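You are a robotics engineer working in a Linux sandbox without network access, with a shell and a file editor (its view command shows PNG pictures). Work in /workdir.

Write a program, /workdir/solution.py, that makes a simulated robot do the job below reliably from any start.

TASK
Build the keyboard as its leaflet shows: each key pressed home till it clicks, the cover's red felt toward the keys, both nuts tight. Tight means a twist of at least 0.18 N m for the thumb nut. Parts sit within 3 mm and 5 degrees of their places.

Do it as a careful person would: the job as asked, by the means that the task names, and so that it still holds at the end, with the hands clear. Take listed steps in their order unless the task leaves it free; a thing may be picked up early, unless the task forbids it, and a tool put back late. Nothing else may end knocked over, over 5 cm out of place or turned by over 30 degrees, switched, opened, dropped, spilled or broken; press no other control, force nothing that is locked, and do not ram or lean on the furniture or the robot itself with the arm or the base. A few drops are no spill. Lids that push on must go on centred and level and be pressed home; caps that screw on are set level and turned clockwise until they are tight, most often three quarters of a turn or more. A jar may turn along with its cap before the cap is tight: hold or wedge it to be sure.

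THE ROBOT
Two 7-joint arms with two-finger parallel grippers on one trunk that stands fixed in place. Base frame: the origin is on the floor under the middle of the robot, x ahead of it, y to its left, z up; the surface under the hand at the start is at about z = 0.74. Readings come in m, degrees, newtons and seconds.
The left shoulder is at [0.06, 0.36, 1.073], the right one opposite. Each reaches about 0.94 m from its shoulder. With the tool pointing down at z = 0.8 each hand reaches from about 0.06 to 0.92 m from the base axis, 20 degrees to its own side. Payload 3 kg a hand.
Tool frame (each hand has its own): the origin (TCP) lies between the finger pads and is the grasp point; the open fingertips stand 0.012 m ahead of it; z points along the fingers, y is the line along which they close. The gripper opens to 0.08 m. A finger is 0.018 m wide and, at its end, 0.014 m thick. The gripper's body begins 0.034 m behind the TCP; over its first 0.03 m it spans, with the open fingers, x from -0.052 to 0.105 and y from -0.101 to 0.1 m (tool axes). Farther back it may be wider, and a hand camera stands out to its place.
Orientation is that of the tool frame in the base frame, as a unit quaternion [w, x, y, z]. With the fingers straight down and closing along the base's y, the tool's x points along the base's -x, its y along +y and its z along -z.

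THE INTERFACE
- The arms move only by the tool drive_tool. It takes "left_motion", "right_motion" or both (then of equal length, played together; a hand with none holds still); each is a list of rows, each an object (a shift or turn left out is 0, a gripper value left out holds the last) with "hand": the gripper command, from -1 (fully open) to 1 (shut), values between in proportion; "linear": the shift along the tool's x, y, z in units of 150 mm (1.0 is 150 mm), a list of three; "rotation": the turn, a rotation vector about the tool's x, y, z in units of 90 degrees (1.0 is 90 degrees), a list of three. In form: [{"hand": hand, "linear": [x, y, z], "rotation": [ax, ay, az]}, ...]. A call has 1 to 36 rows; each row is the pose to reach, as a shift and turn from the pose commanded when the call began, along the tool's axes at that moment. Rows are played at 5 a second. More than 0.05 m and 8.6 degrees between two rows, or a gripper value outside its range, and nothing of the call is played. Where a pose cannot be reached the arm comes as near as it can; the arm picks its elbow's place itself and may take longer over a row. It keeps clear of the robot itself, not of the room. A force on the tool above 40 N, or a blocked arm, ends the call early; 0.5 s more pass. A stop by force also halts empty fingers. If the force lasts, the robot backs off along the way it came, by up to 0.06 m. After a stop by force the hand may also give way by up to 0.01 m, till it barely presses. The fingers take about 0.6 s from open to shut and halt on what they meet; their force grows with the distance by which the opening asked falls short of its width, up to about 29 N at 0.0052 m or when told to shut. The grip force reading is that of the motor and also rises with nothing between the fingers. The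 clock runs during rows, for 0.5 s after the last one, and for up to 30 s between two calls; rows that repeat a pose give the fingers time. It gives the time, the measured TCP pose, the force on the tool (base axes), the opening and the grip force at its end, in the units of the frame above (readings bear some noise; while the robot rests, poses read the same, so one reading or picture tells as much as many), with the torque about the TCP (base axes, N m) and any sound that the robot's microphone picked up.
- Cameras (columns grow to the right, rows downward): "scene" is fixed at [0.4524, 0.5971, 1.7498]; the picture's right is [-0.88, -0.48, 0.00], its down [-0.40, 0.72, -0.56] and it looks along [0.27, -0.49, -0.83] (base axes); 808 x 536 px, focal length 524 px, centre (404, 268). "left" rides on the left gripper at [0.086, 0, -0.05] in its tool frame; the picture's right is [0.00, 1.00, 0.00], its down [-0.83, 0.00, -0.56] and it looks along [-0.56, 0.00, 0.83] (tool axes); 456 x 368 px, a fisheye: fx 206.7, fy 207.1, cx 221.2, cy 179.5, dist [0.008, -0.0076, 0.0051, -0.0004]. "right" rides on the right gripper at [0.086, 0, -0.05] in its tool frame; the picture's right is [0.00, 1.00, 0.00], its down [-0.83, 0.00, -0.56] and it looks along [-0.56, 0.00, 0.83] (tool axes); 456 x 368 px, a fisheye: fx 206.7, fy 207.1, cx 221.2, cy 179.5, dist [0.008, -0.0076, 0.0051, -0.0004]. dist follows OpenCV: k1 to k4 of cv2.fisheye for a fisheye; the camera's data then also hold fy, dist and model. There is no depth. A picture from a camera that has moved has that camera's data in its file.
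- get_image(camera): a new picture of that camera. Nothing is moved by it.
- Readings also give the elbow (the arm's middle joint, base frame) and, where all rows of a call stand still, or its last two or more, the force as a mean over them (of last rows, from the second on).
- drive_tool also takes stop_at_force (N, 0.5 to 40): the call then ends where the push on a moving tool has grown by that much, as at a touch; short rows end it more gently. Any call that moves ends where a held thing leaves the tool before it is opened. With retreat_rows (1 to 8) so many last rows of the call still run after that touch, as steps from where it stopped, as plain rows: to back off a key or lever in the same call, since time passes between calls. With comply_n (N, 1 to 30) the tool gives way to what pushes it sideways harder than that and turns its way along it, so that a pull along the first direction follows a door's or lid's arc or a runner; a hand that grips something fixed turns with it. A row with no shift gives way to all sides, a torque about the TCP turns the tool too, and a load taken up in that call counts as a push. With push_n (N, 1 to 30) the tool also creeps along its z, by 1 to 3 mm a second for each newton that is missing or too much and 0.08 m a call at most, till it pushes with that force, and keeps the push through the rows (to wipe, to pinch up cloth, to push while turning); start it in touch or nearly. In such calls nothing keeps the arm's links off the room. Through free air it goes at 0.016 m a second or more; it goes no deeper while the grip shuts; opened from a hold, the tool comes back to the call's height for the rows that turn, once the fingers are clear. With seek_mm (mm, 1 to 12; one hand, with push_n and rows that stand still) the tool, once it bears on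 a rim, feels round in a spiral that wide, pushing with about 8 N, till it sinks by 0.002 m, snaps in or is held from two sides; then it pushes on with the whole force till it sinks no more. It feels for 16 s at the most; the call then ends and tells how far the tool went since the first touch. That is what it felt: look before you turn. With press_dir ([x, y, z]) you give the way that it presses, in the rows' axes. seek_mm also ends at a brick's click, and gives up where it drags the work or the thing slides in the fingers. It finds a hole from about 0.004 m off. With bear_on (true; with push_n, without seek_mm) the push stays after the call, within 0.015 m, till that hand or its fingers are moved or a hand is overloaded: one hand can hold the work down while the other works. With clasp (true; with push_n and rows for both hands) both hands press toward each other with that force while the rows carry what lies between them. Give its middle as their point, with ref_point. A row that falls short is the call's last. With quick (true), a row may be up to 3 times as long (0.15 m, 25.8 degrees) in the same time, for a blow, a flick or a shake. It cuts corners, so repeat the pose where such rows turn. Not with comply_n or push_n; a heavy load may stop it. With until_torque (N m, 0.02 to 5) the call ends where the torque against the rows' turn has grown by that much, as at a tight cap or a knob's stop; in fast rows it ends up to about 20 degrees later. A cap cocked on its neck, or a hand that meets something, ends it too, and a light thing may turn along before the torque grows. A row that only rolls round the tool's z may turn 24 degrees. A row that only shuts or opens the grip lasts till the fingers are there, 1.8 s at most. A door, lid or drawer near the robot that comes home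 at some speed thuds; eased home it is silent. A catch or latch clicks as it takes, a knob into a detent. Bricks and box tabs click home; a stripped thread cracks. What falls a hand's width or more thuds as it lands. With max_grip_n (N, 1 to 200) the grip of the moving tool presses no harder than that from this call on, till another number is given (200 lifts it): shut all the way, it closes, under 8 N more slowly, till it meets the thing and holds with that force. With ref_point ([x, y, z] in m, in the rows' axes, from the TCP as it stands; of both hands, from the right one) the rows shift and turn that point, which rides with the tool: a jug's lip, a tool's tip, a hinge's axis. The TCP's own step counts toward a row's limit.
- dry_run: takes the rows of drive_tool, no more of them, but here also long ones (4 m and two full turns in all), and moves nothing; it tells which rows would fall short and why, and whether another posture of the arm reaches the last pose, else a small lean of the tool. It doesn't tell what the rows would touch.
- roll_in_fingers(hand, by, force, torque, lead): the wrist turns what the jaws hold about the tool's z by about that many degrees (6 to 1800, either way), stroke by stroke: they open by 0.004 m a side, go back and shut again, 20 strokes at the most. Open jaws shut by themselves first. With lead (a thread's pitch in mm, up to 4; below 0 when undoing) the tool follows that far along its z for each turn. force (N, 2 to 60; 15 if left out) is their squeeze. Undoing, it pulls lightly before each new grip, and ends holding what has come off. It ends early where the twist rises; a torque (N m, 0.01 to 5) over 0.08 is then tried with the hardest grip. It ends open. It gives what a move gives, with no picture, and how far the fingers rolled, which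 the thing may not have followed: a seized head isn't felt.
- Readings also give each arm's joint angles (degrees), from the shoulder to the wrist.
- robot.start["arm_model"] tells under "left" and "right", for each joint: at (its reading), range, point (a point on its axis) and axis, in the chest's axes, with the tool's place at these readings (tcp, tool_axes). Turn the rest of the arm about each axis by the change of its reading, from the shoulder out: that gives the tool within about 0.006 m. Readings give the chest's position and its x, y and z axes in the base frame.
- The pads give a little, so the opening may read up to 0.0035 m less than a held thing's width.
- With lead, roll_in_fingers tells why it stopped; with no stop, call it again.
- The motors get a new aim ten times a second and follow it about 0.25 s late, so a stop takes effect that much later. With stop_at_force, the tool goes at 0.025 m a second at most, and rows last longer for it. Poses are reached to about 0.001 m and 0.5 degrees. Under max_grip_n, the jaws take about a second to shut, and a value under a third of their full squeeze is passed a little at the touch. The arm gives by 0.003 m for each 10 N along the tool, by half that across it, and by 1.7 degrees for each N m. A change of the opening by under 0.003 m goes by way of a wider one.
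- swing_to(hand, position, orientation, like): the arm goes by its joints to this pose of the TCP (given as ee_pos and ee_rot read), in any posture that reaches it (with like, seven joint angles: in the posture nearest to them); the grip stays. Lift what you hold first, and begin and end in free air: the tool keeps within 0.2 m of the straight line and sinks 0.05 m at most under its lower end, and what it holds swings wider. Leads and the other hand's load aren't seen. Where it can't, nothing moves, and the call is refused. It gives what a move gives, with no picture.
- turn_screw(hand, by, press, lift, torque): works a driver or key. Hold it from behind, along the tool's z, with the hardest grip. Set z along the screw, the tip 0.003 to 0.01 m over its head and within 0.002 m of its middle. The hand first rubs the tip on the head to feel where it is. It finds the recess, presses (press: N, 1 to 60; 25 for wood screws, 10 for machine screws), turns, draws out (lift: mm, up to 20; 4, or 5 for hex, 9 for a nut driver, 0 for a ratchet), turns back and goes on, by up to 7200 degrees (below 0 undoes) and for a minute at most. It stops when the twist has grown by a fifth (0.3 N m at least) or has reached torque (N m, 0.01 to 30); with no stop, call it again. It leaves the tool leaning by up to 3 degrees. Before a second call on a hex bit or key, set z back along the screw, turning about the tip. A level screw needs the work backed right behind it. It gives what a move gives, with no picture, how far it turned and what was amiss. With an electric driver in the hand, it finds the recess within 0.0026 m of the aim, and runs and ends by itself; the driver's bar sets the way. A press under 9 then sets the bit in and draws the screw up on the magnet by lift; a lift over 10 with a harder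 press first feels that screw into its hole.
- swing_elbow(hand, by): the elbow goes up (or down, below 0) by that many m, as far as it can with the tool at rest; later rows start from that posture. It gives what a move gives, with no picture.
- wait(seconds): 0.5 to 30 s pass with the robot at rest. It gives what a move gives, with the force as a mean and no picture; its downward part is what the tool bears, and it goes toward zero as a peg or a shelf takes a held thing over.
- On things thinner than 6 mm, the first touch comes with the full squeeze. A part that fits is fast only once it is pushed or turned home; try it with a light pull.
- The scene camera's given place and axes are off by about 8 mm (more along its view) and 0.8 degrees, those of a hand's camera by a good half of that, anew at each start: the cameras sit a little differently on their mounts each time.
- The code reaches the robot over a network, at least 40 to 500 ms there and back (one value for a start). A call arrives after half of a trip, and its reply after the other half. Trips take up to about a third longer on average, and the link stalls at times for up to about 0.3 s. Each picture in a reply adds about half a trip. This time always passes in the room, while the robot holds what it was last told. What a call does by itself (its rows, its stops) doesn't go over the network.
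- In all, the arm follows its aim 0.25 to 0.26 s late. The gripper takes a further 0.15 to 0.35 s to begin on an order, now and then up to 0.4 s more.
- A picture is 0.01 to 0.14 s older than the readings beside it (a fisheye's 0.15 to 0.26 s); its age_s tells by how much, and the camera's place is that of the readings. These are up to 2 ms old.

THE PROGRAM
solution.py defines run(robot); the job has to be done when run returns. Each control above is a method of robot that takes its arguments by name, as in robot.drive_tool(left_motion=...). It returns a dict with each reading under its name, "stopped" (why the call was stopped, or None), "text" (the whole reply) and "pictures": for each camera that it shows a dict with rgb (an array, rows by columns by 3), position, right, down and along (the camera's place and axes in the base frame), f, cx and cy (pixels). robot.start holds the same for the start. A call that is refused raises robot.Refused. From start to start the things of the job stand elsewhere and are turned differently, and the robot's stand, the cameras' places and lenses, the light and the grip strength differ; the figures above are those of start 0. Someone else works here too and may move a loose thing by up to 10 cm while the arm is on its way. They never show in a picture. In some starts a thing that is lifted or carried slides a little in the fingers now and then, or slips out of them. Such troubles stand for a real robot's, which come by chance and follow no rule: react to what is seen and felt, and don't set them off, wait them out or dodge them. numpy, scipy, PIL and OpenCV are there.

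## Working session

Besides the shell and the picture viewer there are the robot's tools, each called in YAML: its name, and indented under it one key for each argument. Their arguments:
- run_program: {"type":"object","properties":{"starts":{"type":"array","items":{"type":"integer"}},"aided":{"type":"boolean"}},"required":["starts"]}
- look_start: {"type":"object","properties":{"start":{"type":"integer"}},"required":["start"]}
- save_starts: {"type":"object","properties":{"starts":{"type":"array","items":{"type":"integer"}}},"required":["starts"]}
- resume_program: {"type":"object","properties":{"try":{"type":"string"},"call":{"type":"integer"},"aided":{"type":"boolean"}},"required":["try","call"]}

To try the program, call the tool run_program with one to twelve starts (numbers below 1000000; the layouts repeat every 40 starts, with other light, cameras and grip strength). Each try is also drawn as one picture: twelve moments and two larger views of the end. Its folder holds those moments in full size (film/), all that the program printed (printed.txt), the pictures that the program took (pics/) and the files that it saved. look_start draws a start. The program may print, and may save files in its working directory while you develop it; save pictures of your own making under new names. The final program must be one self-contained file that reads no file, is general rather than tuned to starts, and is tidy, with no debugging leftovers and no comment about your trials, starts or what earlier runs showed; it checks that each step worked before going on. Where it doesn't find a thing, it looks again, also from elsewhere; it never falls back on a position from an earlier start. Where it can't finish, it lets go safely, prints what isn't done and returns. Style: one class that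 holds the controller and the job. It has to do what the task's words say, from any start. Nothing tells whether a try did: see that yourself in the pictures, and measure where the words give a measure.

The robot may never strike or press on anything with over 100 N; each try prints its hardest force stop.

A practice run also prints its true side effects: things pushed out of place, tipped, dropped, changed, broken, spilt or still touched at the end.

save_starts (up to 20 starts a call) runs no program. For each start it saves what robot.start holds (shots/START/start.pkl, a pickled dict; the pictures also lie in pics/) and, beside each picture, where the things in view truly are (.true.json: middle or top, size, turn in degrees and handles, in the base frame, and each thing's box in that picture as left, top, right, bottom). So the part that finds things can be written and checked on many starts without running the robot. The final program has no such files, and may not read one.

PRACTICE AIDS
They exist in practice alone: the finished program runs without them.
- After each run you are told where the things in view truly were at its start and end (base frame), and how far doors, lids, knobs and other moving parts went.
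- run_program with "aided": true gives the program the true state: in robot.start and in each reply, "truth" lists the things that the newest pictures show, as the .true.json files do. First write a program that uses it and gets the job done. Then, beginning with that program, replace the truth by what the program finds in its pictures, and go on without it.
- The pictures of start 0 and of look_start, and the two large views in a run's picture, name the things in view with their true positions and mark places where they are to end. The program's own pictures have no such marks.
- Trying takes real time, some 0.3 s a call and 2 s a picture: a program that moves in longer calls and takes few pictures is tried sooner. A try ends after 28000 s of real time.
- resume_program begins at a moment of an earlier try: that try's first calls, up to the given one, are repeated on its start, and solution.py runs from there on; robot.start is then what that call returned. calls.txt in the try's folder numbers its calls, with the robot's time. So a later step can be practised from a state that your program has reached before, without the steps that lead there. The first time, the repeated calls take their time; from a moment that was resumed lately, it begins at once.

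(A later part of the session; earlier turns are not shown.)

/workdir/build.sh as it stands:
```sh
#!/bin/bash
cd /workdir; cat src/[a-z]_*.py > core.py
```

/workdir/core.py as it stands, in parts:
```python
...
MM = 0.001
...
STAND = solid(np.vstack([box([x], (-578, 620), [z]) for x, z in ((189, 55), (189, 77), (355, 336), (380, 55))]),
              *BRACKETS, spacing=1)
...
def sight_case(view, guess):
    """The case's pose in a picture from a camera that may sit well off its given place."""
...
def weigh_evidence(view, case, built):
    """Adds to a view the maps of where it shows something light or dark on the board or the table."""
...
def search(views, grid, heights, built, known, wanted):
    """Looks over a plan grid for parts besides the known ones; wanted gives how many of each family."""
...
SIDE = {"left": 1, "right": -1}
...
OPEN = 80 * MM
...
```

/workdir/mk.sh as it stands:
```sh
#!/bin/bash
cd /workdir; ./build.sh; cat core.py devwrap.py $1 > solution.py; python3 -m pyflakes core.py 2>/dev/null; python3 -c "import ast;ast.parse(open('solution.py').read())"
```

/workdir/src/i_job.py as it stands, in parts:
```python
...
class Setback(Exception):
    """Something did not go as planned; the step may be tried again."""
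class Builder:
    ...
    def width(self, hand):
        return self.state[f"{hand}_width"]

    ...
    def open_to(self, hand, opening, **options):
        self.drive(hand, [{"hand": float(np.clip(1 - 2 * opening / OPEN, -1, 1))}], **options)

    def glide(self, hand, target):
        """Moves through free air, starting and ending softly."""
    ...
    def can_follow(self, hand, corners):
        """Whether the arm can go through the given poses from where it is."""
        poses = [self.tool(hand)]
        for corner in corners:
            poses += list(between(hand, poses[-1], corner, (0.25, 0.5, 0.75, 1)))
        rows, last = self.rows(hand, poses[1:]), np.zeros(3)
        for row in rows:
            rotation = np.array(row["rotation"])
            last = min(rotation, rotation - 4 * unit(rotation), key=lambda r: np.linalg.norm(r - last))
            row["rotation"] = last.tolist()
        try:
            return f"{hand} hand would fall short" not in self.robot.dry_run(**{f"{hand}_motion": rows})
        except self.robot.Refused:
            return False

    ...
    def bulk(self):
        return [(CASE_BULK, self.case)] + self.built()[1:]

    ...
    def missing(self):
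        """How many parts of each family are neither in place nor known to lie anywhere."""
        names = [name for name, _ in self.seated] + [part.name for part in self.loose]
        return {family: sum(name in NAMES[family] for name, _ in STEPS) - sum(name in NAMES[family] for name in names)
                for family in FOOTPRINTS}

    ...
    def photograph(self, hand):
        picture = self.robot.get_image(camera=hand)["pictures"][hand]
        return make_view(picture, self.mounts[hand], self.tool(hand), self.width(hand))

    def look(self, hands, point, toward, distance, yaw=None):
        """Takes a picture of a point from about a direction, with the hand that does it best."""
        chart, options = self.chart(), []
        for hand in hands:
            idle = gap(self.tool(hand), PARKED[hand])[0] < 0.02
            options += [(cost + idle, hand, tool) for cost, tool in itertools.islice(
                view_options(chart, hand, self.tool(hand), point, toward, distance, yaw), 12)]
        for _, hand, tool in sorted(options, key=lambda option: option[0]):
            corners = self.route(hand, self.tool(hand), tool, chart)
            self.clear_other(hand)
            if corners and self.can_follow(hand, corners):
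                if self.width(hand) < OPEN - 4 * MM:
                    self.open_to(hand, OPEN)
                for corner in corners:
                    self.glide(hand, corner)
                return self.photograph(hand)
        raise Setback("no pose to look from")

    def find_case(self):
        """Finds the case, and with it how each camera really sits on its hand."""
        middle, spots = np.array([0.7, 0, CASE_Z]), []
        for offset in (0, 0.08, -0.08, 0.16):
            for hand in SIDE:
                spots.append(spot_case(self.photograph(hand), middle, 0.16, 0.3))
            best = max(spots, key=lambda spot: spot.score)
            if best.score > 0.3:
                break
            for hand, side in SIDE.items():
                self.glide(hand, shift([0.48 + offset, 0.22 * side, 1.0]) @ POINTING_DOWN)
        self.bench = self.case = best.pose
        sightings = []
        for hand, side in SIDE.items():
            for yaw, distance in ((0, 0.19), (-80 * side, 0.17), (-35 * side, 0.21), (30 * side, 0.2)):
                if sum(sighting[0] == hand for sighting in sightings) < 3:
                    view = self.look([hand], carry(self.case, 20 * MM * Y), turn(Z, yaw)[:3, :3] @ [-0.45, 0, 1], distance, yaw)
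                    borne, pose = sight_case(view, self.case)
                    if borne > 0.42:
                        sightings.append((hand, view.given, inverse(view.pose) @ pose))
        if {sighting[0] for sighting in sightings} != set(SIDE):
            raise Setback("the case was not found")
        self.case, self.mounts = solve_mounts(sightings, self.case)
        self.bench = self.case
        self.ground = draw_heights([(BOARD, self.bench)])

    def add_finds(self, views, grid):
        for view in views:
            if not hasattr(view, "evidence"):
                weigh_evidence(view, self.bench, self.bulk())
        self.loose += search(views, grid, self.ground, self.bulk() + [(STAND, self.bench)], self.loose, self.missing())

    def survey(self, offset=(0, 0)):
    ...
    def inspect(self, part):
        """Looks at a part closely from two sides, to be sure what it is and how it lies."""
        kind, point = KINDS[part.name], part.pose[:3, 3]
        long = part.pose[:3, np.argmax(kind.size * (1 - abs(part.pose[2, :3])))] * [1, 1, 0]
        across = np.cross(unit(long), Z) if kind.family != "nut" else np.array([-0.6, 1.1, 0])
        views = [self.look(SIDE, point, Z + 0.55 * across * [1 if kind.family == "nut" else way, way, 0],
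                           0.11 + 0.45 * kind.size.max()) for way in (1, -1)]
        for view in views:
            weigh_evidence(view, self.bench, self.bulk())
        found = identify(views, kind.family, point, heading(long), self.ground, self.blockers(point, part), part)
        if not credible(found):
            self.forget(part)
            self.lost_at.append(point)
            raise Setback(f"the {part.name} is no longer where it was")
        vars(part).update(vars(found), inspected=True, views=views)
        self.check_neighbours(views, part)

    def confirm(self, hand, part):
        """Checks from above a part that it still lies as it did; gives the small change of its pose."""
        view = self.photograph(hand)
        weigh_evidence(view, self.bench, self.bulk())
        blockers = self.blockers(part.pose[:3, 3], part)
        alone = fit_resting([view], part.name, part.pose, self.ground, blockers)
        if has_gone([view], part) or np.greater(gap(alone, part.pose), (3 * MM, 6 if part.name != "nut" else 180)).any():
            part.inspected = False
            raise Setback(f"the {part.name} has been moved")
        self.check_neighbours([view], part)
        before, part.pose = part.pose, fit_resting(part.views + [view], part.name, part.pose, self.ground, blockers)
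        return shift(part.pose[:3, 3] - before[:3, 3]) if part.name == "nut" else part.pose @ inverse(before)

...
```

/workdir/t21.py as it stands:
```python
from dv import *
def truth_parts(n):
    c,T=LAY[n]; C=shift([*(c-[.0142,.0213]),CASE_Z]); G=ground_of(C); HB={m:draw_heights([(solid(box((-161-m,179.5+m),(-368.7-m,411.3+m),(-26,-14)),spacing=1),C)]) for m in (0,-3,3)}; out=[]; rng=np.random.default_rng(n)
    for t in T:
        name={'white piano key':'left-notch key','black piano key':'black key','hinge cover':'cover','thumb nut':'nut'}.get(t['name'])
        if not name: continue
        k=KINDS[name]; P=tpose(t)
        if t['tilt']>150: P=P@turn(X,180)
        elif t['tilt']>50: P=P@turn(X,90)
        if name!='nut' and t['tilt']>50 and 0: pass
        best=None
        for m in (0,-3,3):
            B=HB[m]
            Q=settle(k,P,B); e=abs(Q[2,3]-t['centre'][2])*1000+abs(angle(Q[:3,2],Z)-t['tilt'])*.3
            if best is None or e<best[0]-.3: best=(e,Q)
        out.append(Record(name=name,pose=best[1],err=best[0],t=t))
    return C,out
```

```bash
cd /workdir; grep -n "screw_down\|SETBACK\|lower_in" mock/3/log.txt | tail -12 | cut -c1-200; sed -n 695,725p mock/3/log.txt | cut -c1-190
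```

```text
986:  818.1 #791    SETBACK in survey: no pose to look from
1002:  827.9 #809    SETBACK in survey: no pose to look from
1018:  837.7 #827    SETBACK in survey: no pose to look from
1034:  847.5 #845    SETBACK in survey: no pose to look from
1050:  857.3 #863    SETBACK in survey: no pose to look from
1066:  867.1 #881    SETBACK in survey: no pose to look from
1082:  876.9 #899    SETBACK in survey: no pose to look from
1098:  886.7 #917    SETBACK in survey: no pose to look from
1114:  896.5 #935    SETBACK in survey: no pose to look from
1130:  906.3 #953    SETBACK in survey: no pose to look from
1146:  916.1 #971    SETBACK in survey: no pose to look from
1147:  916.1 #971 SETBACK in do_step: gave up on the nut
  545.3 #515   picture
  546.6 #517   . l 4 ['quick'] [572.1 -76.5 809.9] yaw 15 lean 0 F [0, 0, 0] M 0 w 80.0  
  546.6 #518   picture
  546.6 #518  inspect = None <nut [525.  -42.  758.5  -0.    0.   -0.1] sc 0.94 b 0.66 in 0.94 ar 0.00 riv > cpu 2
  546.6 #519  choose_move = <move left [525.  -42.  767.9] yaw -106 lean 0 op 42 tw 0 n 1 cost 0.3 -> [737.8  99.2 809.9] yaw -0 lean 0>  
  546.6 #519  pick <nut [525.  -42.  758.5  -0.    0.   -0.1] sc 0.94 b 0.66 in 0.94 ar 0.00 riv > <move left [525.  -42.  767.9] yaw -106 lean 0 op 42 tw 0 n 1 cost 0.3 -> [737.8  99.2 809.
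  549.5 #520   . l 12 ['quick'] [525.  -42.  822.9] yaw -106 lean 0 F [0, 0, 0] M 0 w 80.0  
  549.5 #521    picture
  549.5 #521   confirm = [ 0. -0.  0.  0.  0.  0.]  
  550.2 #522   . l 1 [] [525.  -42.  822.9] yaw -106 lean 0 F [0, 0, 0] M 0 w 42.0  
  553.9 #523   . l 16 ['stop_at_force'] [525.  -42.  767.9] yaw -106 lean 0 F [0, 0, 0] M 0 w 42.0  
  554.6 #524   . l 1 ['max_grip_n'] [525.  -42.  767.9] yaw -106 lean 0 F [0, 0, 0] M 0 w 25.6  
  555.7 #525   . l 3 ['quick'] [525.  -42.  822.9] yaw -106 lean 0 F [0, 0, 0] M 0 w 25.6  
  555.7 #526    picture
  555.7 #526    fit_held 0.61 [-1.7 -0.   1.2  0.   2.3  0. ]
  555.7 #526   sight_load = rec  
  555.7 #526  lower_in [78.  70.5 34.5  0.   0.   0. ]
  558.4 #527   . l 11 ['quick'] [739.2  99.2 832.8] yaw -0 lean 2 F [0, 0, 0] M 0 w 25.6  
  558.4 #528    picture
  558.4 #528    fit_held 0.58 [ 0.1  0.  -0.1 -0.  -1.4  0. ]
  558.4 #528   sight_load = rec  
  558.4 #528   sight_seat = None [ 0.1  0.  -0.   0.   0.  -0. ] 
  559.3 #529   . l 2 [] [739.3  99.2 832.9] yaw -0 lean 1 F [0, 0, 0] M 0 w 25.6  
  561.0 #530   . l 6 ['stop_at_force'] [739.3  99.2 822.4] yaw -0 lean 1 F [0, 0, 0] M 0 w 25.6  
  564.1 #531   . l 13 ['stop_at_force'] [739.3  99.2 808.9] yaw -0 lean 1 F [0, 0, 0] M 0 w 25.6  
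  564.1 #531  screw_down [78.  70.5 34.5  0.   0.   0. ]
  564.1 #531   turning_range = [-190, 50]  
  564.8 #532   . l 1 ['max_grip_n'] [739.3  99.2 808.9] yaw -0 lean 1 F [0, 0, 0] M 0 w 25.6  
  566.9 #533   . l 8 ['quick', 'until_torque'] [737.1  97.9 808.6] yaw -120 lean 1 F [0, 0, 0] M 0 w 25.6  
  567.6 #534   . l 1 [] [737.1  97.9 808.6] yaw -120 lean 1 F [0, 0, 0] M 0 w 33.6  
  569.3 #535   . l 6 ['quick'] [739.3  99.2 808.6] yaw -0 lean 1 F [0, 0, 0] M 0 w 33.6  
```

View /workdir/start0/pics/000_scene.png

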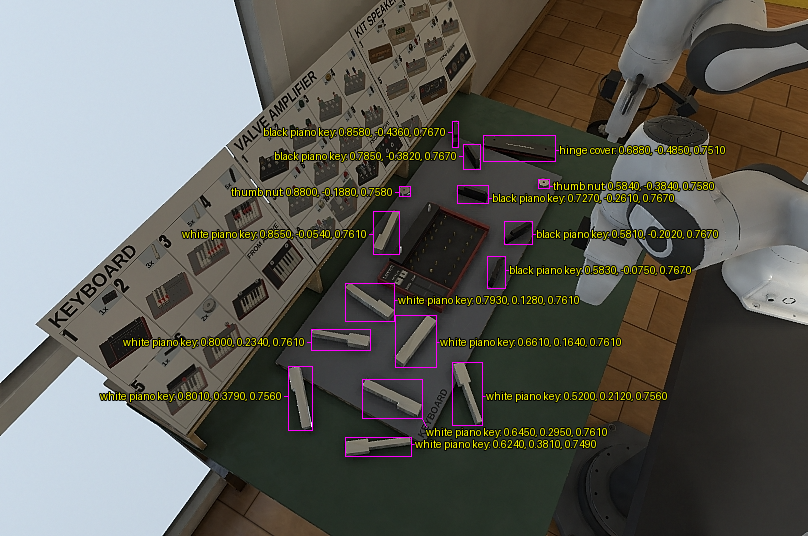

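```bash
cd /workdir; grep -n "screw_down" mock/3/log.txt | cut -c1-120; awk 'NR>=745 && NR<=800' mock/3/log.txt | cut -c1-150; grep -n "def drive_tool" -A60 mock.py | head -100
```

```text
720:  564.1 #531  screw_down [78.  70.5 34.5  0.   0.   0. ]
831:  705.2 #640  SETBACK in screw_down: the nut does not get tight
865:  730.7 #661  screw_down [78.  70.5 34.5  0.   0.   0. ]
886:  752.8 #680  screw_down = 406.6667  
  595.3 #555   . l 6 ['quick'] [739.3  99.2 807.1] yaw -0 lean 1 F [0, 0, 0] M 0 w 33.6  
  596.0 #556   . l 1 ['max_grip_n'] [739.3  99.2 807.1] yaw -0 lean 1 F [0, 0, 0] M 0 w 25.4  
  598.1 #557   . l 8 ['quick', 'until_torque'] [737.1  97.9 806.8] yaw -120 lean 1 F [0, 0, 0] M 0 w 25.4  
  598.8 #558   . l 1 [] [737.1  97.9 806.8] yaw -120 lean 1 F [0, 0, 0] M 0 w 33.6  
  600.5 #559   . l 6 ['quick'] [739.3  99.2 806.8] yaw -0 lean 1 F [0, 0, 0] M 0 w 33.6  
  601.2 #560   . l 1 ['max_grip_n'] [739.3  99.2 806.8] yaw -0 lean 1 F [0, 0, 0] M 0 w 25.4  
  603.3 #561   . l 8 ['quick', 'until_torque'] [737.1  97.9 806.5] yaw -120 lean 1 F [0, 0, 0] M 0 w 25.4  
  604.0 #562   . l 1 [] [737.1  97.9 806.5] yaw -120 lean 1 F [0, 0, 0] M 0 w 33.6  
  605.7 #563   . l 6 ['quick'] [739.3  99.2 806.5] yaw -0 lean 1 F [0, 0, 0] M 0 w 33.6  
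  606.4 #564   . l 1 ['max_grip_n'] [739.3  99.2 806.5] yaw -0 lean 1 F [0, 0, 0] M 0 w 25.4  
  608.5 #565   . l 8 ['quick', 'until_torque'] [737.1  97.9 806.2] yaw -120 lean 1 F [0, 0, 0] M 0 w 25.4  
  609.2 #566   . l 1 [] [737.1  97.9 806.2] yaw -120 lean 1 F [0, 0, 0] M 0 w 33.6  
  610.9 #567   . l 6 ['quick'] [739.3  99.2 806.2] yaw -0 lean 1 F [0, 0, 0] M 0 w 33.6  
  611.6 #568   . l 1 ['max_grip_n'] [739.3  99.2 806.2] yaw -0 lean 1 F [0, 0, 0] M 0 w 25.4  
  613.7 #569   . l 8 ['quick', 'until_torque'] [737.1  97.9 805.9] yaw -120 lean 1 F [0, 0, 0] M 0 w 25.4  
  614.4 #570   . l 1 [] [737.1  97.9 805.9] yaw -120 lean 1 F [0, 0, 0] M 0 w 33.6  
  616.1 #571   . l 6 ['quick'] [739.3  99.2 805.9] yaw -0 lean 1 F [0, 0, 0] M 0 w 33.6  
  616.8 #572   . l 1 ['max_grip_n'] [739.3  99.2 805.9] yaw -0 lean 1 F [0, 0, 0] M 0 w 25.4  
  618.9 #573   . l 8 ['quick', 'until_torque'] [737.1  97.9 805.6] yaw -120 lean 1 F [0, 0, 0] M 0 w 25.4  
  619.6 #574   . l 1 [] [737.1  97.9 805.6] yaw -120 lean 1 F [0, 0, 0] M 0 w 33.6  
  621.3 #575   . l 6 ['quick'] [739.3  99.2 805.6] yaw -0 lean 1 F [0, 0, 0] M 0 w 33.6  
  622.0 #576   . l 1 ['max_grip_n'] [739.3  99.2 805.6] yaw -0 lean 1 F [0, 0, 0] M 0 w 25.4  
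  624.1 #577   . l 8 ['quick', 'until_torque'] [737.1  97.9 805.3] yaw -120 lean 1 F [0, 0, 0] M 0 w 25.4  
  624.8 #578   . l 1 [] [737.1  97.9 805.3] yaw -120 lean 1 F [0, 0, 0] M 0 w 33.6  
  626.5 #579   . l 6 ['quick'] [739.3  99.2 805.3] yaw -0 lean 1 F [0, 0, 0] M 0 w 33.6  
  627.2 #580   . l 1 ['max_grip_n'] [739.3  99.2 805.3] yaw -0 lean 1 F [0, 0, 0] M 0 w 25.4  
  629.3 #581   . l 8 ['quick', 'until_torque'] [737.1  97.9 805. ] yaw -120 lean 1 F [0, 0, 0] M 0 w 25.4  
  630.0 #582   . l 1 [] [737.1  97.9 805. ] yaw -120 lean 1 F [0, 0, 0] M 0 w 33.6  
  631.7 #583   . l 6 ['quick'] [739.3  99.2 805. ] yaw -0 lean 1 F [0, 0, 0] M 0 w 33.6  
  632.4 #584   . l 1 ['max_grip_n'] [739.3  99.2 805. ] yaw -0 lean 1 F [0, 0, 0] M 0 w 65.0  
  634.5 #585   . l 8 ['quick', 'until_torque'] [737.1  97.9 804.7] yaw -120 lean 1 F [0, 0, 0] M 0 w 65.0  
  635.2 #586   . l 1 [] [737.1  97.9 804.7] yaw -120 lean 1 F [0, 0, 0] M 0 w 65.0  
  636.9 #587   . l 6 ['quick'] [739.3  99.2 804.7] yaw -0 lean 1 F [0, 0, 0] M 0 w 65.0  
  637.6 #588   . l 1 ['max_grip_n'] [739.3  99.2 804.7] yaw -0 lean 1 F [0, 0, 0] M 0 w 65.0  
  639.7 #589   . l 8 ['quick', 'until_torque'] [737.1  97.9 804.4] yaw -120 lean 1 F [0, 0, 0] M 0 w 65.0  
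  640.4 #590   . l 1 [] [737.1  97.9 804.4] yaw -120 lean 1 F [0, 0, 0] M 0 w 65.0  
  642.1 #591   . l 6 ['quick'] [739.3  99.2 804.4] yaw -0 lean 1 F [0, 0, 0] M 0 w 65.0  
  642.8 #592   . l 1 ['max_grip_n'] [739.3  99.2 804.4] yaw -0 lean 1 F [0, 0, 0] M 0 w 65.0  
  644.9 #593   . l 8 ['quick', 'until_torque'] [737.1  97.9 804.1] yaw -120 lean 1 F [0, 0, 0] M 0 w 65.0  
  645.6 #594   . l 1 [] [737.1  97.9 804.1] yaw -120 lean 1 F [0, 0, 0] M 0 w 65.0  
  647.3 #595   . l 6 ['quick'] [739.3  99.2 804.1] yaw -0 lean 1 F [0, 0, 0] M 0 w 65.0  
  648.0 #596   . l 1 ['max_grip_n'] [739.3  99.2 804.1] yaw -0 lean 1 F [0, 0, 0] M 0 w 65.0  
  650.1 #597   . l 8 ['quick', 'until_torque'] [737.1  97.9 803.8] yaw -120 lean 1 F [0, 0, 0] M 0 w 65.0  
  650.8 #598   . l 1 [] [737.1  97.9 803.8] yaw -120 lean 1 F [0, 0, 0] M 0 w 65.0  
  652.5 #599   . l 6 ['quick'] [739.3  99.2 803.8] yaw -0 lean 1 F [0, 0, 0] M 0 w 65.0  
  653.2 #600   . l 1 ['max_grip_n'] [739.3  99.2 803.8] yaw -0 lean 1 F [0, 0, 0] M 0 w 65.0  
  655.3 #601   . l 8 ['quick', 'until_torque'] [737.1  97.9 803.5] yaw -120 lean 1 F [0, 0, 0] M 0 w 65.0  
  656.0 #602   . l 1 [] [737.1  97.9 803.5] yaw -120 lean 1 F [0, 0, 0] M 0 w 65.0  
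  657.7 #603   . l 6 ['quick'] [739.3  99.2 803.5] yaw -0 lean 1 F [0, 0, 0] M 0 w 65.0  
  658.4 #604   . l 1 ['max_grip_n'] [739.3  99.2 803.5] yaw -0 lean 1 F [0, 0, 0] M 0 w 65.0  
  660.5 #605   . l 8 ['quick', 'until_torque'] [737.1  97.9 803.2] yaw -120 lean 1 F [0, 0, 0] M 0 w 65.0  
  661.2 #606   . l 1 [] [737.1  97.9 803.2] yaw -120 lean 1 F [0, 0, 0] M 0 w 65.0  
  662.9 #607   . l 6 ['quick'] [739.3  99.2 803.2] yaw -0 lean 1 F [0, 0, 0] M 0 w 65.0  
  663.6 #608   . l 1 ['max_grip_n'] [739.3  99.2 803.2] yaw -0 lean 1 F [0, 0, 0] M 0 w 65.0  
  665.7 #609   . l 8 ['quick', 'until_torque'] [737.1  97.9 802.9] yaw -120 lean 1 F [0, 0, 0] M 0 w 65.0  
  666.4 #610   . l 1 [] [737.1  97.9 802.9] yaw -120 lean 1 F [0, 0, 0] M 0 w 65.0  
28:    def drive_tool(s,**k):
29-        h='left' if 'left_motion' in k else 'right'; T0=s.T[h]; rows=k[h+'_motion']; assert len(rows)<=36; last=T0; s.t+=.5
30-        for r in rows:
31-            T=T0@shift(np.array(r.get('linear',[0,0,0]))*.15)@turn(np.array(r.get('rotation',[0,0,0]))*90); m=3 if k.get('quick') else 1; s.t+=.2
32-            assert gap(T,last)[0]<.05*m and gap(T,last)[1]<8.6*m,gap(T,last)
33-            if 'stop_at_force' in k:
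34-                tips=hand_points(T[None],s.w[h])[0][0]; H=draw_heights([(KINDS[p.name].shape,p.pose) for p in parts if gap(p.pose,T)[0]<.12 and p is not s.held.get(h,[0])[0]])
35-                if h in s.held: tips=carry(T@s.held[h][1],KINDS[s.held[h][0].name].shape.corners); H=G*0
36-                if s.w[h]==0 or h in s.held:
37-                    if T[2,3]<last[2,3]-1e-4 and (tips[:,2]-np.maximum(height_at(H,tips),np.minimum(height_at(G,tips),.7658))).min()<-.0007: return s.st('force')
38-                if abs(T[2,3]-last[2,3])<1e-4 and h not in s.held:
39-                    for p in parts:
40-                        if gap(p.pose,T)[0]<.12 and room_from(KINDS[p.name].shape,p.pose,T[None],s.w[h])[0]<0: p.pose=shift((T-last)[:3,3])@p.pose
41-            if 'until_torque' in k and h in s.held:
42-                p=s.held[h][0]; p.turned=getattr(p,'turned',0)+gap(T,last)[1]
43-                if p.turned>1900: return s.st('torque')
44-            s.T[h]=last=T
45-            if h in s.held:
46-                s.held[h][0].pose=T@s.held[h][1]
47-                if rng.random()<PD and T[2,3]>.8 and 'until_torque' not in k: s.drop(h); s.w[h]=0; return s.st('left')
48-            if 'hand' in r:
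49-                w=(1-r['hand'])*.04
50-                if h in s.held:
51-                    if w>s.w[h]: s.drop(h); s.w[h]=w
52-                    continue
53-                for p in parts if w<s.w[h] else ():
54-                    sh=KINDS[p.name].shape; ray=box((-8,0,8),np.arange(-40,40,.2),(0,5,8,11)); L=inverse(T)@p.pose; hit=ray[contains(sh,carry(inverse(L),ray))&(abs(ray[:,1])<s.w[h]/2)]
55-                    if len(hit):
56-                        if p.name!='nut':
57-                            a=np.argmax(abs(L[1,1:3]))+1 if abs(L[1,0])<.95 else 0; L=turn_onto(L[:3,a]*np.sign(L[1,a]),Y)@L; hit=ray[contains(sh,carry(inverse(L),ray))]
58-                        w=np.ptp(hit[:,1]); s.held[h]=(p,shift(-(hit[:,1].min()+w/2)*Y)@L); p.pose=T@s.held[h][1]; break
59-                s.w[h]=w
60-        return s.st()
61-    def get_image(s,camera):
62-        P=s.T[camera]@shift(EYE); P[:3,:3]=P[:3,:3]@np.array([[0,1,0],[-.829,0,-.559],[-.559,0,.829]]).T; pic=dict(PIC,position=P[:3,3],right=P[:3,0],down=P[:3,1],along=P[:3,2])
63-        v=Record(focal=np.array([pic['f'],pic['fy']]),dist=pic['dist'],centre=np.array([pic['cx'],pic['cy']]),pose=camera_pose(pic)); D=rays(v,np.dstack(np.meshgrid(np.arange(456),np.arange(368)))); Zb=np.full((368,456),9.); im=np.full((368,456,3),90.)
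64-        items=[(a,C,c) for a,c in STATIC]+[(KINDS[p.name].shape,p.pose,(200,195,180) if KINDS[p.name].shade=='light' else (45,45,48)) for p in parts]+[(HOLE,p.pose@shift(q),(10,10,10)) for p in parts for q,_ in KINDS[p.name].holes]+[(hand_in_view(round(s.w[camera]/MM)),s.T[camera],(150,150,150))]
65-        for sh,T,c in items:
66-            u=project(v,carry(T,np.vstack([sh.points,sh.corners]))); (l,t),(r,b)=np.clip(u.min(0)-2,0,460).astype(int),np.clip(u.max(0)+3,0,460).astype(int)
67-            if c in((60,90,65),(110,110,120)): l,t,r,b=0,0,456,368
68-            d=(D[t:b,l:r]@T[:3,:3]).astype(np.float32); e=carry(inverse(T),P[:3,3])
69-            for pl in np.split(sh.planes,sh.starts[1:]) if d.size else ():
70-                nd=d@pl[:,:3].T.astype(np.float32); tt=-(pl[:,:3]@e+pl[:,3]).astype(np.float32)/(nd+1e-9); en=np.where(nd<0,tt,-9); k=en.argmax(2); en=en.max(2); ok=(en<np.where(nd>=0,tt,9).min(2))&(en>0)&(en<Zb[t:b,l:r])
71-                Zb[t:b,l:r][ok]=en[ok]; im[t:b,l:r][ok]=np.outer((.75+(pl[:,:3]@T[:3,:3].T)@[.08,.05,.25])[k[ok]],c)
72-        pic['rgb']=np.clip(im+rng.normal(0,1,im.shape),0,255).astype(np.uint8); return {'pictures':{camera:pic}}
73-os.makedirs(f'mock/{n}',exist_ok=True); os.chdir(f'mock/{n}'); sp=importlib.util.spec_from_file_location('sol','/workdir/solution.py'); sol=importlib.util.module_from_spec(sp); sp.loader.exec_module(sol); sol.run(R())
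```

```bash
cd /workdir; python3 - <<'E'
import re
p='src/i_job.py'; s=open(p).read()
s=s.replace('''        """Takes a picture of a point from about a direction, with the hand that does it best."""
''','''        """Takes a picture of a point from about a direction, with the hand that does it best; or None."""
''')
s=s.replace('''                if self.width(hand) < OPEN - 4 * MM:
                    self.open_to(hand, OPEN)
                for corner in corners:
                    self.glide(hand, corner)
                return self.photograph(hand)
        raise Setback("no pose to look from")
''','''                for corner in corners:
                    self.glide(hand, corner)
                if self.width(hand) < OPEN - 4 * MM:
                    self.open_to(hand, OPEN)
                return self.photograph(hand)
        return None
''')
s=s.replace('''                    borne, pose = sight_case(view, self.case)
''','''                    borne, pose = sight_case(view, self.case) if view else (0, None)
''')
s=s.replace('''    def add_finds(self, views, grid):
        for view in views:
            if not hasattr(view, "evidence"):
                weigh_evidence(view, self.bench, self.bulk())
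        self.loose += search(views, grid, self.ground, self.bulk() + [(STAND, self.bench)], self.loose, self.missing())
''','''    def weighed(self, views):
        """The views that could be taken, each with its evidence of loose parts."""
        views = [view for view in views if view]
        if not views:
            raise Setback("no pose to look from")
        for view in views:
            weigh_evidence(view, self.bench, self.bulk())
        return views

    def add_finds(self, views, grid):
        built = self.bulk() + [(STAND, self.bench)]
        self.loose += search(self.weighed(views), grid, self.ground, built, self.loose, self.missing())
''')
s=s.replace('''        views = [self.look(SIDE, point, Z + 0.55 * across * [1 if kind.family == "nut" else way, way, 0],
                           0.11 + 0.45 * kind.size.max()) for way in (1, -1)]
        for view in views:
            weigh_evidence(view, self.bench, self.bulk())
''','''        views = self.weighed([self.look(SIDE, point, Z + 0.55 * across * [1 if kind.family == "nut" else way, way, 0],
                                        0.11 + 0.45 * kind.size.max()) for way in (1, -1)])
''')
s=s.replace('''        view = self.photograph(hand)
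        weigh_evidence(view, self.bench, self.bulk())
        blockers''','''        view, = self.weighed([self.photograph(hand)])
        blockers''')
open(p,'w').write(s)
E
./mk.sh; free -m
```

```text
               total        used        free      shared  buff/cache   available
Mem:            3987         365        3499          13         341        3621
Swap:              0           0           0
```

run_program:
  starts: [3]
  aided: true

```text
start 3: the program ran to its end; ended at 403 s after 307 calls; force stops 0; side effects: none; picture: runs/013_start3/film.png
truly, at the start (base frame, m): hinge cover middle [0.497, -0.12, 0.757], turned 2.0 degrees; white piano key middle [0.741, 0.492, 0.749], turned 125.0 degrees; white piano key middle [0.487, 0.33, 0.759], turned -84.0 degrees; white piano key middle [0.567, 0.472, 0.757], turned -31.0 degrees; white piano key middle [0.595, 0.227, 0.761], turned -93.0 degrees; white piano key middle [0.75, 0.395, 0.761], turned -87.0 degrees; white piano key middle [0.801, 0.303, 0.761], turned 124.0 degrees; white piano key middle [0.75, 0.227, 0.761], turned -93.0 degrees; white piano key middle [0.523, 0.09, 0.761], turned -23.0 degrees; black piano key middle [0.78, -0.247, 0.767], turned 144.0 degrees; black piano key middle [0.737, -0.376, 0.755], turned 124.0 degrees; black piano key middle [0.564, -0.215, 0.767], turned 95.0 degrees; black piano key middle [0.796, -0.066, 0.767], turned 19.0 degrees; black piano key middle [0.76, -0.31, 0.767], turned -88.0 degrees; thumb nut middle [0.525, -0.042, 0.758], turned -137.0 degrees; thumb nut middle [0.643, -0.383, 0.746], turned -138.0 degrees
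truly, at the end (base frame, m): hinge cover middle [0.497, -0.12, 0.757], turned 2.0 degrees; white piano key middle [0.741, 0.492, 0.749], turned 125.0 degrees; white piano key middle [0.487, 0.33, 0.759], turned -84.0 degrees; white piano key middle [0.567, 0.472, 0.757], turned -31.0 degrees; white piano key middle [0.66, 0.11, 0.775], turned -90.0 degrees; white piano key middle [0.75, 0.395, 0.761], turned -87.0 degrees; white piano key middle [0.66, 0.087, 0.775], turned -90.0 degrees; white piano key middle [0.75, 0.227, 0.761], turned -93.0 degrees; white piano key middle [0.523, 0.09, 0.761], turned -23.0 degrees; black piano key middle [0.78, -0.247, 0.767], turned 144.0 degrees; black piano key middle [0.737, -0.376, 0.755], turned 124.0 degrees; black piano key middle [0.564, -0.215, 0.767], turned 95.0 degrees; black piano key middle [0.796, -0.066, 0.767], turned 19.0 degrees; black piano key middle [0.76, -0.31, 0.767], turned -88.0 degrees; thumb nut middle [0.525, -0.042, 0.758], turned -137.0 degrees; thumb nut middle [0.643, -0.383, 0.746], turned -138.0 degrees
Setback: the both-notch key sits too deep in the fingers
Setback: a both-notch key has been moved
Setback: a both-notch key has been moved
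Setback: a both-notch key has been moved
Setback: a both-notch key has been moved
Setback: a both-notch key has been moved
Setback: a both-notch key has been moved
Setback: a both-notch key has been moved
Setback: a both-notch key has been moved
Setback: a both-notch key has been moved
Setback: a both-notch key has been moved
Setback: a both-notch key has been moved
Setback: a both-notch key has been moved
Setback: a both-notch key has been moved
Setback: a both-notch key has been moved
Setback: a both-notch key has been moved
Setback: a both-notch key has been moved
Stopped: gave up on the left-notch key. Not done: left-notch key, right-notch key, both-notch key, both-notch key, left-notch key, no-notch key, black key, black key, black key, black key, black key, cover, nut, nut.
```

```bash
cd /workdir; head -150 runs/013_start3/log.txt | cut -c1-215
```

```text
    0.0 #0 find_case 
    0.0 #1  picture
    0.0 #2  picture
    5.4 #3  . r 9 ['quick'] [ 379.6 -480.5  998.2] yaw -0 lean 0 F [0.3, -0.3, -0.4] M -0.02 w 79.8  
    7.8 #5  . l 8 ['quick'] [670.3  50.6 886.6] yaw -0 lean 0 F [0.4, 0.0, 0.4] M -0.02 w 79.6  
    7.8 #6  picture
   12.0 #8  . l 8 ['quick'] [671.   38.6 868.4] yaw -75 lean 0 F [0.1, -0.3, -0.3] M -0.01 w 79.6  
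   12.0 #9  picture
   15.5 #11  . l 5 ['quick'] [662.7  53.2 905.7] yaw -30 lean 1 F [-0.1, 0.2, 1.2] M -0.02 w 79.6  
   15.5 #12  picture
   20.2 #13  . l 13 ['quick'] [ 381.8  481.1 1003.1] yaw -0 lean 0 F [0.2, -0.3, -0.7] M 0.0 w 79.6  
   23.9 #15  . r 15 ['quick'] [672.   50.7 889. ] yaw -0 lean 0 F [0.3, 0.3, 0.4] M 0.02 w 79.8  
   23.9 #16  picture
   27.8 #18  . r 8 ['quick'] [671.3  61.  869. ] yaw 75 lean 0 F [-0.6, -0.2, 0.2] M 0.01 w 79.8  
   27.8 #19  picture
   31.3 #21  . r 5 ['quick'] [662.2  46.4 903.5] yaw 30 lean 0 F [-0.1, -0.4, -0.2] M 0.03 w 79.8  
   31.3 #22  picture
   31.3 #22 find_case = None [660.2  27.9 766.    0.   -0.    0.3] [array([ 3.3,  0.3, -0.7,  0.1, -0. ,  0.3]), array([-1.5, -3.5, -4.7,  0.3, -0. , -0.3])] cpu 13
   31.3 #22 survey 
   37.7 #23  . r 14 ['quick'] [ 378.9 -481.4  999.8] yaw 0 lean 0 F [-0.2, -0.1, -0.7] M 0.0 w 79.8  
   40.8 #25  . l 12 ['quick'] [693.4 132.4 907.7] yaw 0 lean 0 F [0.1, 0.2, -1.0] M 0.01 w 79.6  
   40.8 #26  picture
   42.9 #28  . l 5 ['quick'] [696.4 300.  907.7] yaw -0 lean 0 F [0.2, -0.6, 0.2] M -0.04 w 79.6  
   42.9 #29  picture
   45.1 #31  . l 5 ['quick'] [690.9 455.6 911.5] yaw 0 lean 0 F [0.1, 0.4, -0.6] M -0.02 w 79.6  
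   45.1 #32  picture
   47.4 #34  . l 6 ['quick'] [459.3 456.3 907.7] yaw 0 lean 0 F [0.7, -0.5, 0.0] M 0.02 w 79.6  
   47.4 #35  picture
   49.4 #37  . l 5 ['quick'] [455.3 298.4 906.4] yaw 0 lean 0 F [0.2, 1.3, -0.4] M -0.01 w 79.6  
   49.4 #38  picture
   51.3 #40  . l 5 ['quick'] [460.9 127.9 907. ] yaw -0 lean 0 F [-0.8, 0.6, 0.4] M -0.02 w 79.6  
   51.3 #41  picture
   54.1 #42  . l 9 ['quick'] [ 382.4  483.3 1001.5] yaw 0 lean 0 F [0.5, 0.3, -0.6] M 0.02 w 79.6  
   57.4 #44  . r 13 ['quick'] [695.9 -33.2 910.6] yaw 0 lean 0 F [-0.6, 0.2, -0.4] M 0.0 w 79.8  
   57.4 #45  picture
   59.5 #47  . r 5 ['quick'] [ 698.8 -207.   906. ] yaw 0 lean 0 F [-0.2, -0.4, 0.1] M -0.02 w 79.8  
   59.5 #48  picture
   61.4 #50  . r 5 ['quick'] [ 698.2 -359.4  913.2] yaw -0 lean 0 F [0.4, 0.7, -0.6] M -0.02 w 79.8  
   61.4 #51  picture
   63.9 #53  . r 7 ['quick'] [ 461.1 -361.   906.6] yaw -0 lean 0 F [-0.4, -0.6, 0.1] M 0.01 w 79.8  
   63.9 #54  picture
   65.8 #56  . r 5 ['quick'] [ 458.7 -204.8  908.9] yaw 0 lean 0 F [0.4, 0.1, 0.8] M -0.02 w 79.8  
   65.8 #57  picture
   67.8 #59  . r 5 ['quick'] [460.1 -34.2 908.3] yaw 0 lean 0 F [-0.7, 0.6, -0.6] M 0.04 w 79.8  
   67.8 #60  picture
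   67.8 #60  found <cover [ 497.7 -120.   756.2   -5.5   -5.6   91.8] sc 0.88 b 0.53 in 0.80 ar 0.09 riv  | d [ 0.7  0.  -0.8] yaw -0 tilt 7/7>
   67.8 #60  found <right-notch key [569.7 469.  754.5  48.  -94.9 -85.8] sc 0.86 b 0.59 in 0.93 ar 0.02 riv bo0.80 no0.76 le0.86 | d [ 2.7 -3.  -2.5] yaw 180 tilt 93/8>
   67.8 #60  found <right-notch key [ 741.   491.7  749.     0.     0.  -145.2] sc 1.03 b 0.75 in 0.93 ar 0.00 riv le0.98 bo0.84 no0.83 | d [-0.  -0.3  0. ] yaw -0 tilt 0/0>
   67.8 #60  found <right-notch key [595.5 228.6 761.6  90.3   2.1  -3.2] sc 0.79 b 0.55 in 0.81 ar 0.00 riv le0.79 bo0.70 no0.69 | d [0.5 1.6 0.6] yaw 2 tilt 90/0>
   67.8 #60  found <no-notch key [523.5  90.2 761.   -0.    0.   66.9] sc 1.03 b 0.76 in 0.87 ar 0.00 riv bo0.71 ri0.77 le0.81 | d [0.5 0.2 0. ] yaw -0 tilt 0/0>
   67.8 #60  found <left-notch key [750.7 226.8 761.1  -0.   -0.   -2.9] sc 0.98 b 0.74 in 0.78 ar 0.00 riv no0.81 bo0.84 ri0.93 | d [ 0.7 -0.2  0.1] yaw 0 tilt 0/0>
   67.8 #60  found <both-notch key [750.2 394.6 761.    0.   -0.    3.1] sc 0.89 b 0.68 in 0.71 ar 0.00 riv no0.65 ri0.78 le0.76 | d [ 0.2 -0.4  0. ] yaw 0 tilt 0/0>
   67.8 #60  found <both-notch key [487.8 329.1 759.6   0.2 -10.    6.6] sc 1.08 b 0.82 in 0.87 ar 0.00 riv no0.66 le0.84 ri0.89 | d [ 0.8 -0.9  0.6] yaw 1 tilt 10/10>
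   67.8 #60  found <both-notch key [ 801.5  303.   761.     0.     0.1 -145.5] sc 0.91 b 0.70 in 0.71 ar 0.00 riv no0.55 le0.74 ri0.71 | d [ 0.5 -0.   0. ] yaw 1 tilt 0/0>
   67.8 #60  found <black key [ 737.8 -375.5  755.     0.    -0.  -144.7] sc 0.77 b 0.50 in 0.97 ar 0.06 riv  | d [ 0.8  0.5 -0. ] yaw 1 tilt 0/0>
   67.8 #60  found <black key [ 564.1 -216.2  767.     0.     0.  -176.4] sc 0.81 b 0.58 in 0.87 ar 0.10 riv  | d [ 0.1 -1.2 -0. ] yaw -1 tilt 0/0>
   67.8 #60  found <black key [ 760.8 -309.8  767.    -0.    -0.     2.2] sc 0.69 b 0.49 in 0.92 ar 0.27 riv  | d [ 0.8  0.2 -0. ] yaw 0 tilt 0/0>
   67.8 #60  found <black key [ 780.1 -246.5  767.     0.    -0.  -125.1] sc 0.78 b 0.57 in 0.92 ar 0.21 riv  | d [0.1 0.5 0. ] yaw 1 tilt 0/0>
   67.8 #60  found <black key [796.2 -65.8 767.   -0.1  -0.1 108.6] sc 0.81 b 0.55 in 0.93 ar 0.09 riv  | d [0.2 0.2 0. ] yaw -0 tilt 0/0>
   67.8 #60  found <nut [ 643.5 -382.9  746.5   -0.    -0.     0. ] sc 1.08 b 0.81 in 0.92 ar 0.00 riv  | d [0.5 0.1 0.5] yaw 48 tilt 0/0>
   67.8 #60  found <nut [524.6 -42.  758.5  -0.   -0.    0. ] sc 0.87 b 0.65 in 0.77 ar 0.01 riv  | d [-0.4  0.   0.5] yaw 47 tilt 0/0>
   67.8 #60 look_for_missing 
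   67.8 #60 make_room 
   67.8 #60  hemmed_in = []  cpu 6
   67.8 #60 do_step right-notch key [ 0.  82.2  9.   0.   0.   0. ]
   67.8 #60  inspect <right-notch key [595.5 228.6 761.6  90.3   2.1  -3.2] sc 0.79 b 0.55 in 0.81 ar 0.00 riv le0.79 bo0.70 no0.69 | d [0.5 1.6 0.6] yaw 2 tilt 90/0>
  100.7 #61   . r 11 ['quick'] [ 377.5 -482.1 1001.1] yaw -0 lean 0 F [-1.1, 0.5, -0.5] M 0.04 w 79.8  
  103.8 #63   . l 11 ['quick'] [666.2 182.  864.9] yaw 15 lean 0 F [0.1, 0.3, -0.4] M -0.02 w 79.6  
  103.8 #64   picture
  107.0 #66   . l 11 ['quick'] [596.  217.6 858.9] yaw -90 lean 0 F [-0.8, 0.6, 0.6] M 0.0 w 79.6  
  107.0 #67   picture
  107.0 #67  inspect = None <right-notch key [595.3 227.  760.9   0.   -0.   -2.6] sc 1.04 b 0.80 in 0.80 ar 0.00 riv bo0.80 no0.84 le0.99 | d [ 0.3  0.  -0.1] yaw 0 tilt 0/0> cpu 3
  107.0 #68  choose_move = <move left [591.5 230.3 776.8] yaw -3 lean 0 op 32 tw 0 n 1 cost 0.3 -> [655.8 113.3 790.9] yaw 0 lean 0>  
  107.0 #68  pick <right-notch key [595.3 227.  760.9   0.   -0.   -2.6] sc 1.04 b 0.80 in 0.80 ar 0.00 riv bo0.80 no0.84 le0.99 | d [ 0.3  0.  -0.1] yaw 0 tilt 0/0> <move left [591.5 230.3 776.8] yaw -3 lean 0 op 3
  112.1 #69   . l 9 ['quick'] [593.1 230.3 832.5] yaw -2 lean 0 F [0.0, -0.1, -1.5] M -0.01 w 79.6  
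  112.1 #70    picture
  112.1 #70   confirm = [ 0.   0.6 -0.3  0.  -0.  -0.1]  
  113.8 #71   . l 1 [] [593.2 230.5 832.6] yaw -3 lean 0 F [-0.2, -0.2, 0.0] M 0.02 w 32.3  
  114.8 #72   . l 2 [] [591.1 230.  832. ] yaw -3 lean 0 F [0.1, -0.1, 0.0] M 0.0 w 32.3  
  118.6 #73   . l 16 ['stop_at_force'] [590.3 229.5 777.4] yaw -3 lean 0 F [0.3, 0.9, 1.2] M 0.01 w 32.3  
  119.6 #74   . l 2 [] [590.7 230.6 776.5] yaw -3 lean 0 F [-0.1, -0.3, 1.0] M 0.0 w 32.3  
  120.6 #75   . l 2 [] [591.4 230.  776.5] yaw -3 lean 0 F [-0.3, -0.6, 0.1] M 0.03 w 32.3  
  121.8 #76   . l 1 ['max_grip_n'] [591.4 230.  776.4] yaw -3 lean 0 F [0.1, 0.0, -0.1] M 0.01 w 15.1  
  123.1 #77   . l 3 ['quick'] [592.3 229.2 830.6] yaw -3 lean 0 F [-0.4, 0.5, -1.1] M 0.02 w 15.1  
  123.1 #78    picture
  123.1 #78    fit_held 0.69 [ 0.   0.2  2.  -0.  -1.8 -0.3]
  123.1 #78   sight_load = rec  | d [0.1 0.1 1.7] yaw 0 tilt 1/0 
  123.1 #78  lower_in [ 0.  82.2  9.   0.   0.   0. ]
  125.3 #79   . l 4 ['quick'] [653.7 110.9 813.5] yaw 0 lean 2 F [0.5, 0.6, -0.2] M 0.0 w 15.1  
  125.3 #80    picture
  125.3 #80    fit_held 0.80 [-0.4  0.  -0.6 -0.1  1.8  0.1]
  125.3 #80   sight_load = rec  | d [-0.1  0.   0.9] yaw 0 tilt 2/2 
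  125.3 #80   sight_seat = None [ 0.4  0.6  0.2 -0.  -0.1 -0. ] 
  127.4 #81   . l 2 [] [656.7 115.4 814.7] yaw 1 lean 0 F [0.3, 0.9, 0.6] M 0.0 w 15.1  
  128.4 #82   . l 2 [] [657.  114.5 813.5] yaw 0 lean 0 F [-0.5, 0.2, -0.4] M 0.0 w 15.1  
  129.4 #83   . l 2 [] [657.1 113.1 813.6] yaw 0 lean 0 F [-0.2, 0.3, -0.5] M -0.02 w 15.1  
  130.4 #84   . l 2 [] [656.4 114.  813.5] yaw 1 lean 0 F [0.8, -1.1, 0.1] M -0.03 w 15.1  
  132.2 #85   . l 6 ['stop_at_force'] [656.7 113.9 803. ] yaw 0 lean 0 F [-0.1, -0.4, -1.1] M 0.01 w 15.1  
  133.2 #86   . l 2 [] [657.  113.8 800.7] yaw 0 lean 0 F [0.2, 0.9, -0.2] M 0.03 w 15.1  
  134.2 #87   . l 2 [] [656.8 113.8 802.6] yaw 1 lean 0 F [0.0, -0.5, -0.1] M -0.03 w 15.1  
  135.2 #88   . l 2 [] [656.6 112.4 801.4] yaw 1 lean 1 F [-0.2, -0.4, -0.4] M -0.01 w 15.1  
  136.2 #89   . l 2 [] [656.9 114.4 801.3] yaw 1 lean 0 F [0.2, 0.0, 0.1] M 0.01 w 15.1  
  137.9 #90   . l 11 ['stop_at_force'] [656.3 114.1 797.4] yaw 0 lean 0 F [0.0, -3.3, -0.5] M 0.02 w 15.1  STOP stopped in row 5 (left hand): the force on the tool changed by as much as was asked; the commanded pose
  139.1 #91   . l 3 ['quick'] [656.7 115.  814.7] yaw 0 lean 0 F [-0.6, -0.1, 0.0] M -0.02 w 15.1  
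  139.1 #92    picture
  139.1 #92    fit_held 0.79 [ 0.2 -0.1  0.2  0.   0.3  0.3]
  139.1 #92   sight_load = rec  | d [-0.4  0.   0.4] yaw 0 tilt 0/0 
  139.1 #92   sight_seat = None [ 0.5 -0.1  0.3 -0.  -0.1 -0. ] 
  141.1 #93   . l 2 [] [656.4 112.7 813.6] yaw 0 lean 0 F [-0.4, -0.2, -0.8] M -0.02 w 15.1  
  142.9 #94   . l 6 ['stop_at_force'] [657.1 113.2 800.8] yaw 0 lean 0 F [-0.8, -0.8, -0.5] M 0.0 w 15.1  
  143.9 #95   . l 2 [] [656.8 113.  800.6] yaw -0 lean 1 F [-0.2, 0.5, 0.2] M 0.0 w 15.1  
  145.0 #96   . l 2 [] [657.1 113.  802.4] yaw 0 lean 0 F [0.6, -0.4, -0.7] M 0.02 w 15.1  
  146.0 #97   . l 2 [] [655.9 112.3 801.9] yaw -0 lean 1 F [-1.4, -0.9, -0.3] M -0.04 w 15.1  
  147.0 #98   . l 2 [] [656.2 113.6 800.2] yaw 0 lean 0 F [0.5, 0.2, 0.1] M -0.02 w 15.1  
  149.6 #99   . l 10 ['stop_at_force'] [655.8 113.  791.4] yaw 0 lean 1 F [-0.3, 0.1, 0.6] M 0.01 w 15.1  
  151.1 #100  . l 1 [] [655.8 113.  791.4] yaw 0 lean 1 F [0.0, 0.3, 0.2] M -0.03 w 21.9  
  152.3 #101  . l 3 ['quick'] [655.3 113.8 808.1] yaw 0 lean 1 F [0.9, -0.6, 1.1] M 0.02 w 21.9  
  152.3 #101  press right-notch key [ 0.  82.2  9.   0.   0.   0. ]
  153.7 #102   . l 1 [] [655.3 113.8 808.1] yaw 0 lean 1 F [0.3, -0.1, 0.3] M 0.01 w 0.0  
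  155.1 #103   . l 3 ['quick'] [660.7 105.1 810.1] yaw 1 lean 0 F [0.3, -0.1, 0.2] M 0.01 w 0.0  
  157.8 #104   . l 11 ['stop_at_force'] [660.9 107.  796.5] yaw 1 lean 0 F [0.0, 0.7, 0.1] M 0.04 w 0.0 HEARD snap STOP stopped in row 11 (left hand): the force on the tool changed by as much as was asked; the comma
  159.0 #105   . l 3 ['quick'] [661.  107.3 826.3] yaw 1 lean 0 F [0.1, -0.2, -0.8] M 0.01 w 0.0  
  159.0 #105  press = -0.0002  
  159.0 #105 do_step both-notch key [ 0.  58.8  9.   0.   0.   0. ]
  159.0 #105  inspect <both-notch key [ 801.5  303.   761.     0.     0.1 -145.5] sc 0.91 b 0.70 in 0.71 ar 0.00 riv no0.55 le0.74 ri0.71 | d [ 0.5 -0.   0. ] yaw 1 tilt 0/0>
  161.7 #107   . l 9 ['quick'] [740.  283.8 848.1] yaw -90 lean 0 F [-0.1, 0.5, -0.8] M 0.01 w 0.0  
  163.1 #108   . l 1 [] [740.2 283.9 848.1] yaw -90 lean 0 F [0.1, 0.3, -0.2] M -0.03 w 79.6  
  163.1 #109   picture
  165.8 #111   . l 8 ['quick'] [758.7 228.3 860.5] yaw -165 lean 0 F [-0.4, -0.4, 0.0] M 0.0 w 79.6  
  165.8 #112   picture
  165.8 #112  inspect = None <both-notch key [ 800.6  303.9  761.    -0.    -0.  -145.3] sc 1.01 b 0.79 in 0.75 ar 0.00 riv no0.58 ri0.79 le0.76 | d [-0.4  0.9 -0. ] yaw 1 tilt 0/0> 
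  165.8 #113  choose_move = <move left [773.6 285.3 773.5] yaw 35 lean 8 op 26 tw 0 n 2 cost 4.2 -> [647.5 284.1 773.5] yaw -150 lean 8>  
  165.8 #113  pick <both-notch key [ 800.6  303.9  761.    -0.    -0.  -145.3] sc 1.01 b 0.79 in 0.75 ar 0.00 riv no0.58 ri0.79 le0.76 | d [-0.4  0.9 -0. ] yaw 1 tilt 0/0> <move left [773.6 285.3 773.5] yaw 35 lean 
  171.6 #114   . l 11 ['quick'] [767.5 257.2 851. ] yaw -62 lean 4 F [-0.1, 0.1, -0.2] M 0.01 w 79.6  
  174.2 #115   . l 10 ['quick'] [773.7 286.1 838.6] yaw 34 lean 8 F [-0.8, -0.6, 0.2] M -0.01 w 79.6  
  175.4 #116   . l 3 ['quick'] [774.1 284.6 829.3] yaw 35 lean 8 F [0.1, -0.3, 0.0] M 0.04 w 79.6  
  175.4 #117    picture
  175.4 #117   confirm = [ 0.3 -0.3 -0.3  0.  -0.   0.1]  
  177.4 #118   . l 1 [] [774.1 284.7 829.2] yaw 35 lean 8 F [0.2, -0.1, 0.9] M 0.01 w 25.6  
  178.4 #119   . l 2 [] [773.6 285.1 828.6] yaw 35 lean 8 F [-0.2, -0.6, -0.5] M 0.01 w 25.6  
  182.2 #120   . l 16 ['stop_at_force'] [773.1 284.8 772.5] yaw 35 lean 8 F [-0.2, 1.1, -1.6] M -0.02 w 25.6  
  183.2 #121   . l 2 [] [773.2 285.6 775.1] yaw 35 lean 8 F [0.9, -0.7, -0.5] M -0.02 w 25.6  
  184.2 #122   . l 2 [] [773.8 284.9 772.6] yaw 35 lean 8 F [-0.6, 0.2, -0.4] M 0.03 w 25.6  
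  185.2 #123   . l 2 [] [773.8 285.  773.6] yaw 35 lean 8 F [0.3, 0.7, 0.0] M 0.0 w 25.6  
  186.4 #124   . l 1 ['max_grip_n'] [773.8 285.1 773.5] yaw 34 lean 8 F [-0.6, -0.4, -0.2] M 0.01 w 9.4  
  187.7 #125   . l 3 ['quick'] [773.5 284.2 829.4] yaw 34 lean 8 F [-0.7, 0.1, 0.0] M -0.01 w 9.4  
  187.7 #126    picture
  187.7 #126    fit_held 0.77 [ 2.5  0.   1.4 -0.  -1.2  0. ]
  187.7 #126   sight_load = rec  | d [-1.5 -1.7  1.2] yaw 0 tilt 1/0 
  187.7 #126  set_down [619.1 267.7 761.    0.    0.   30. ] [619.1 267.7 761.    0.   -0.   30. ]
```

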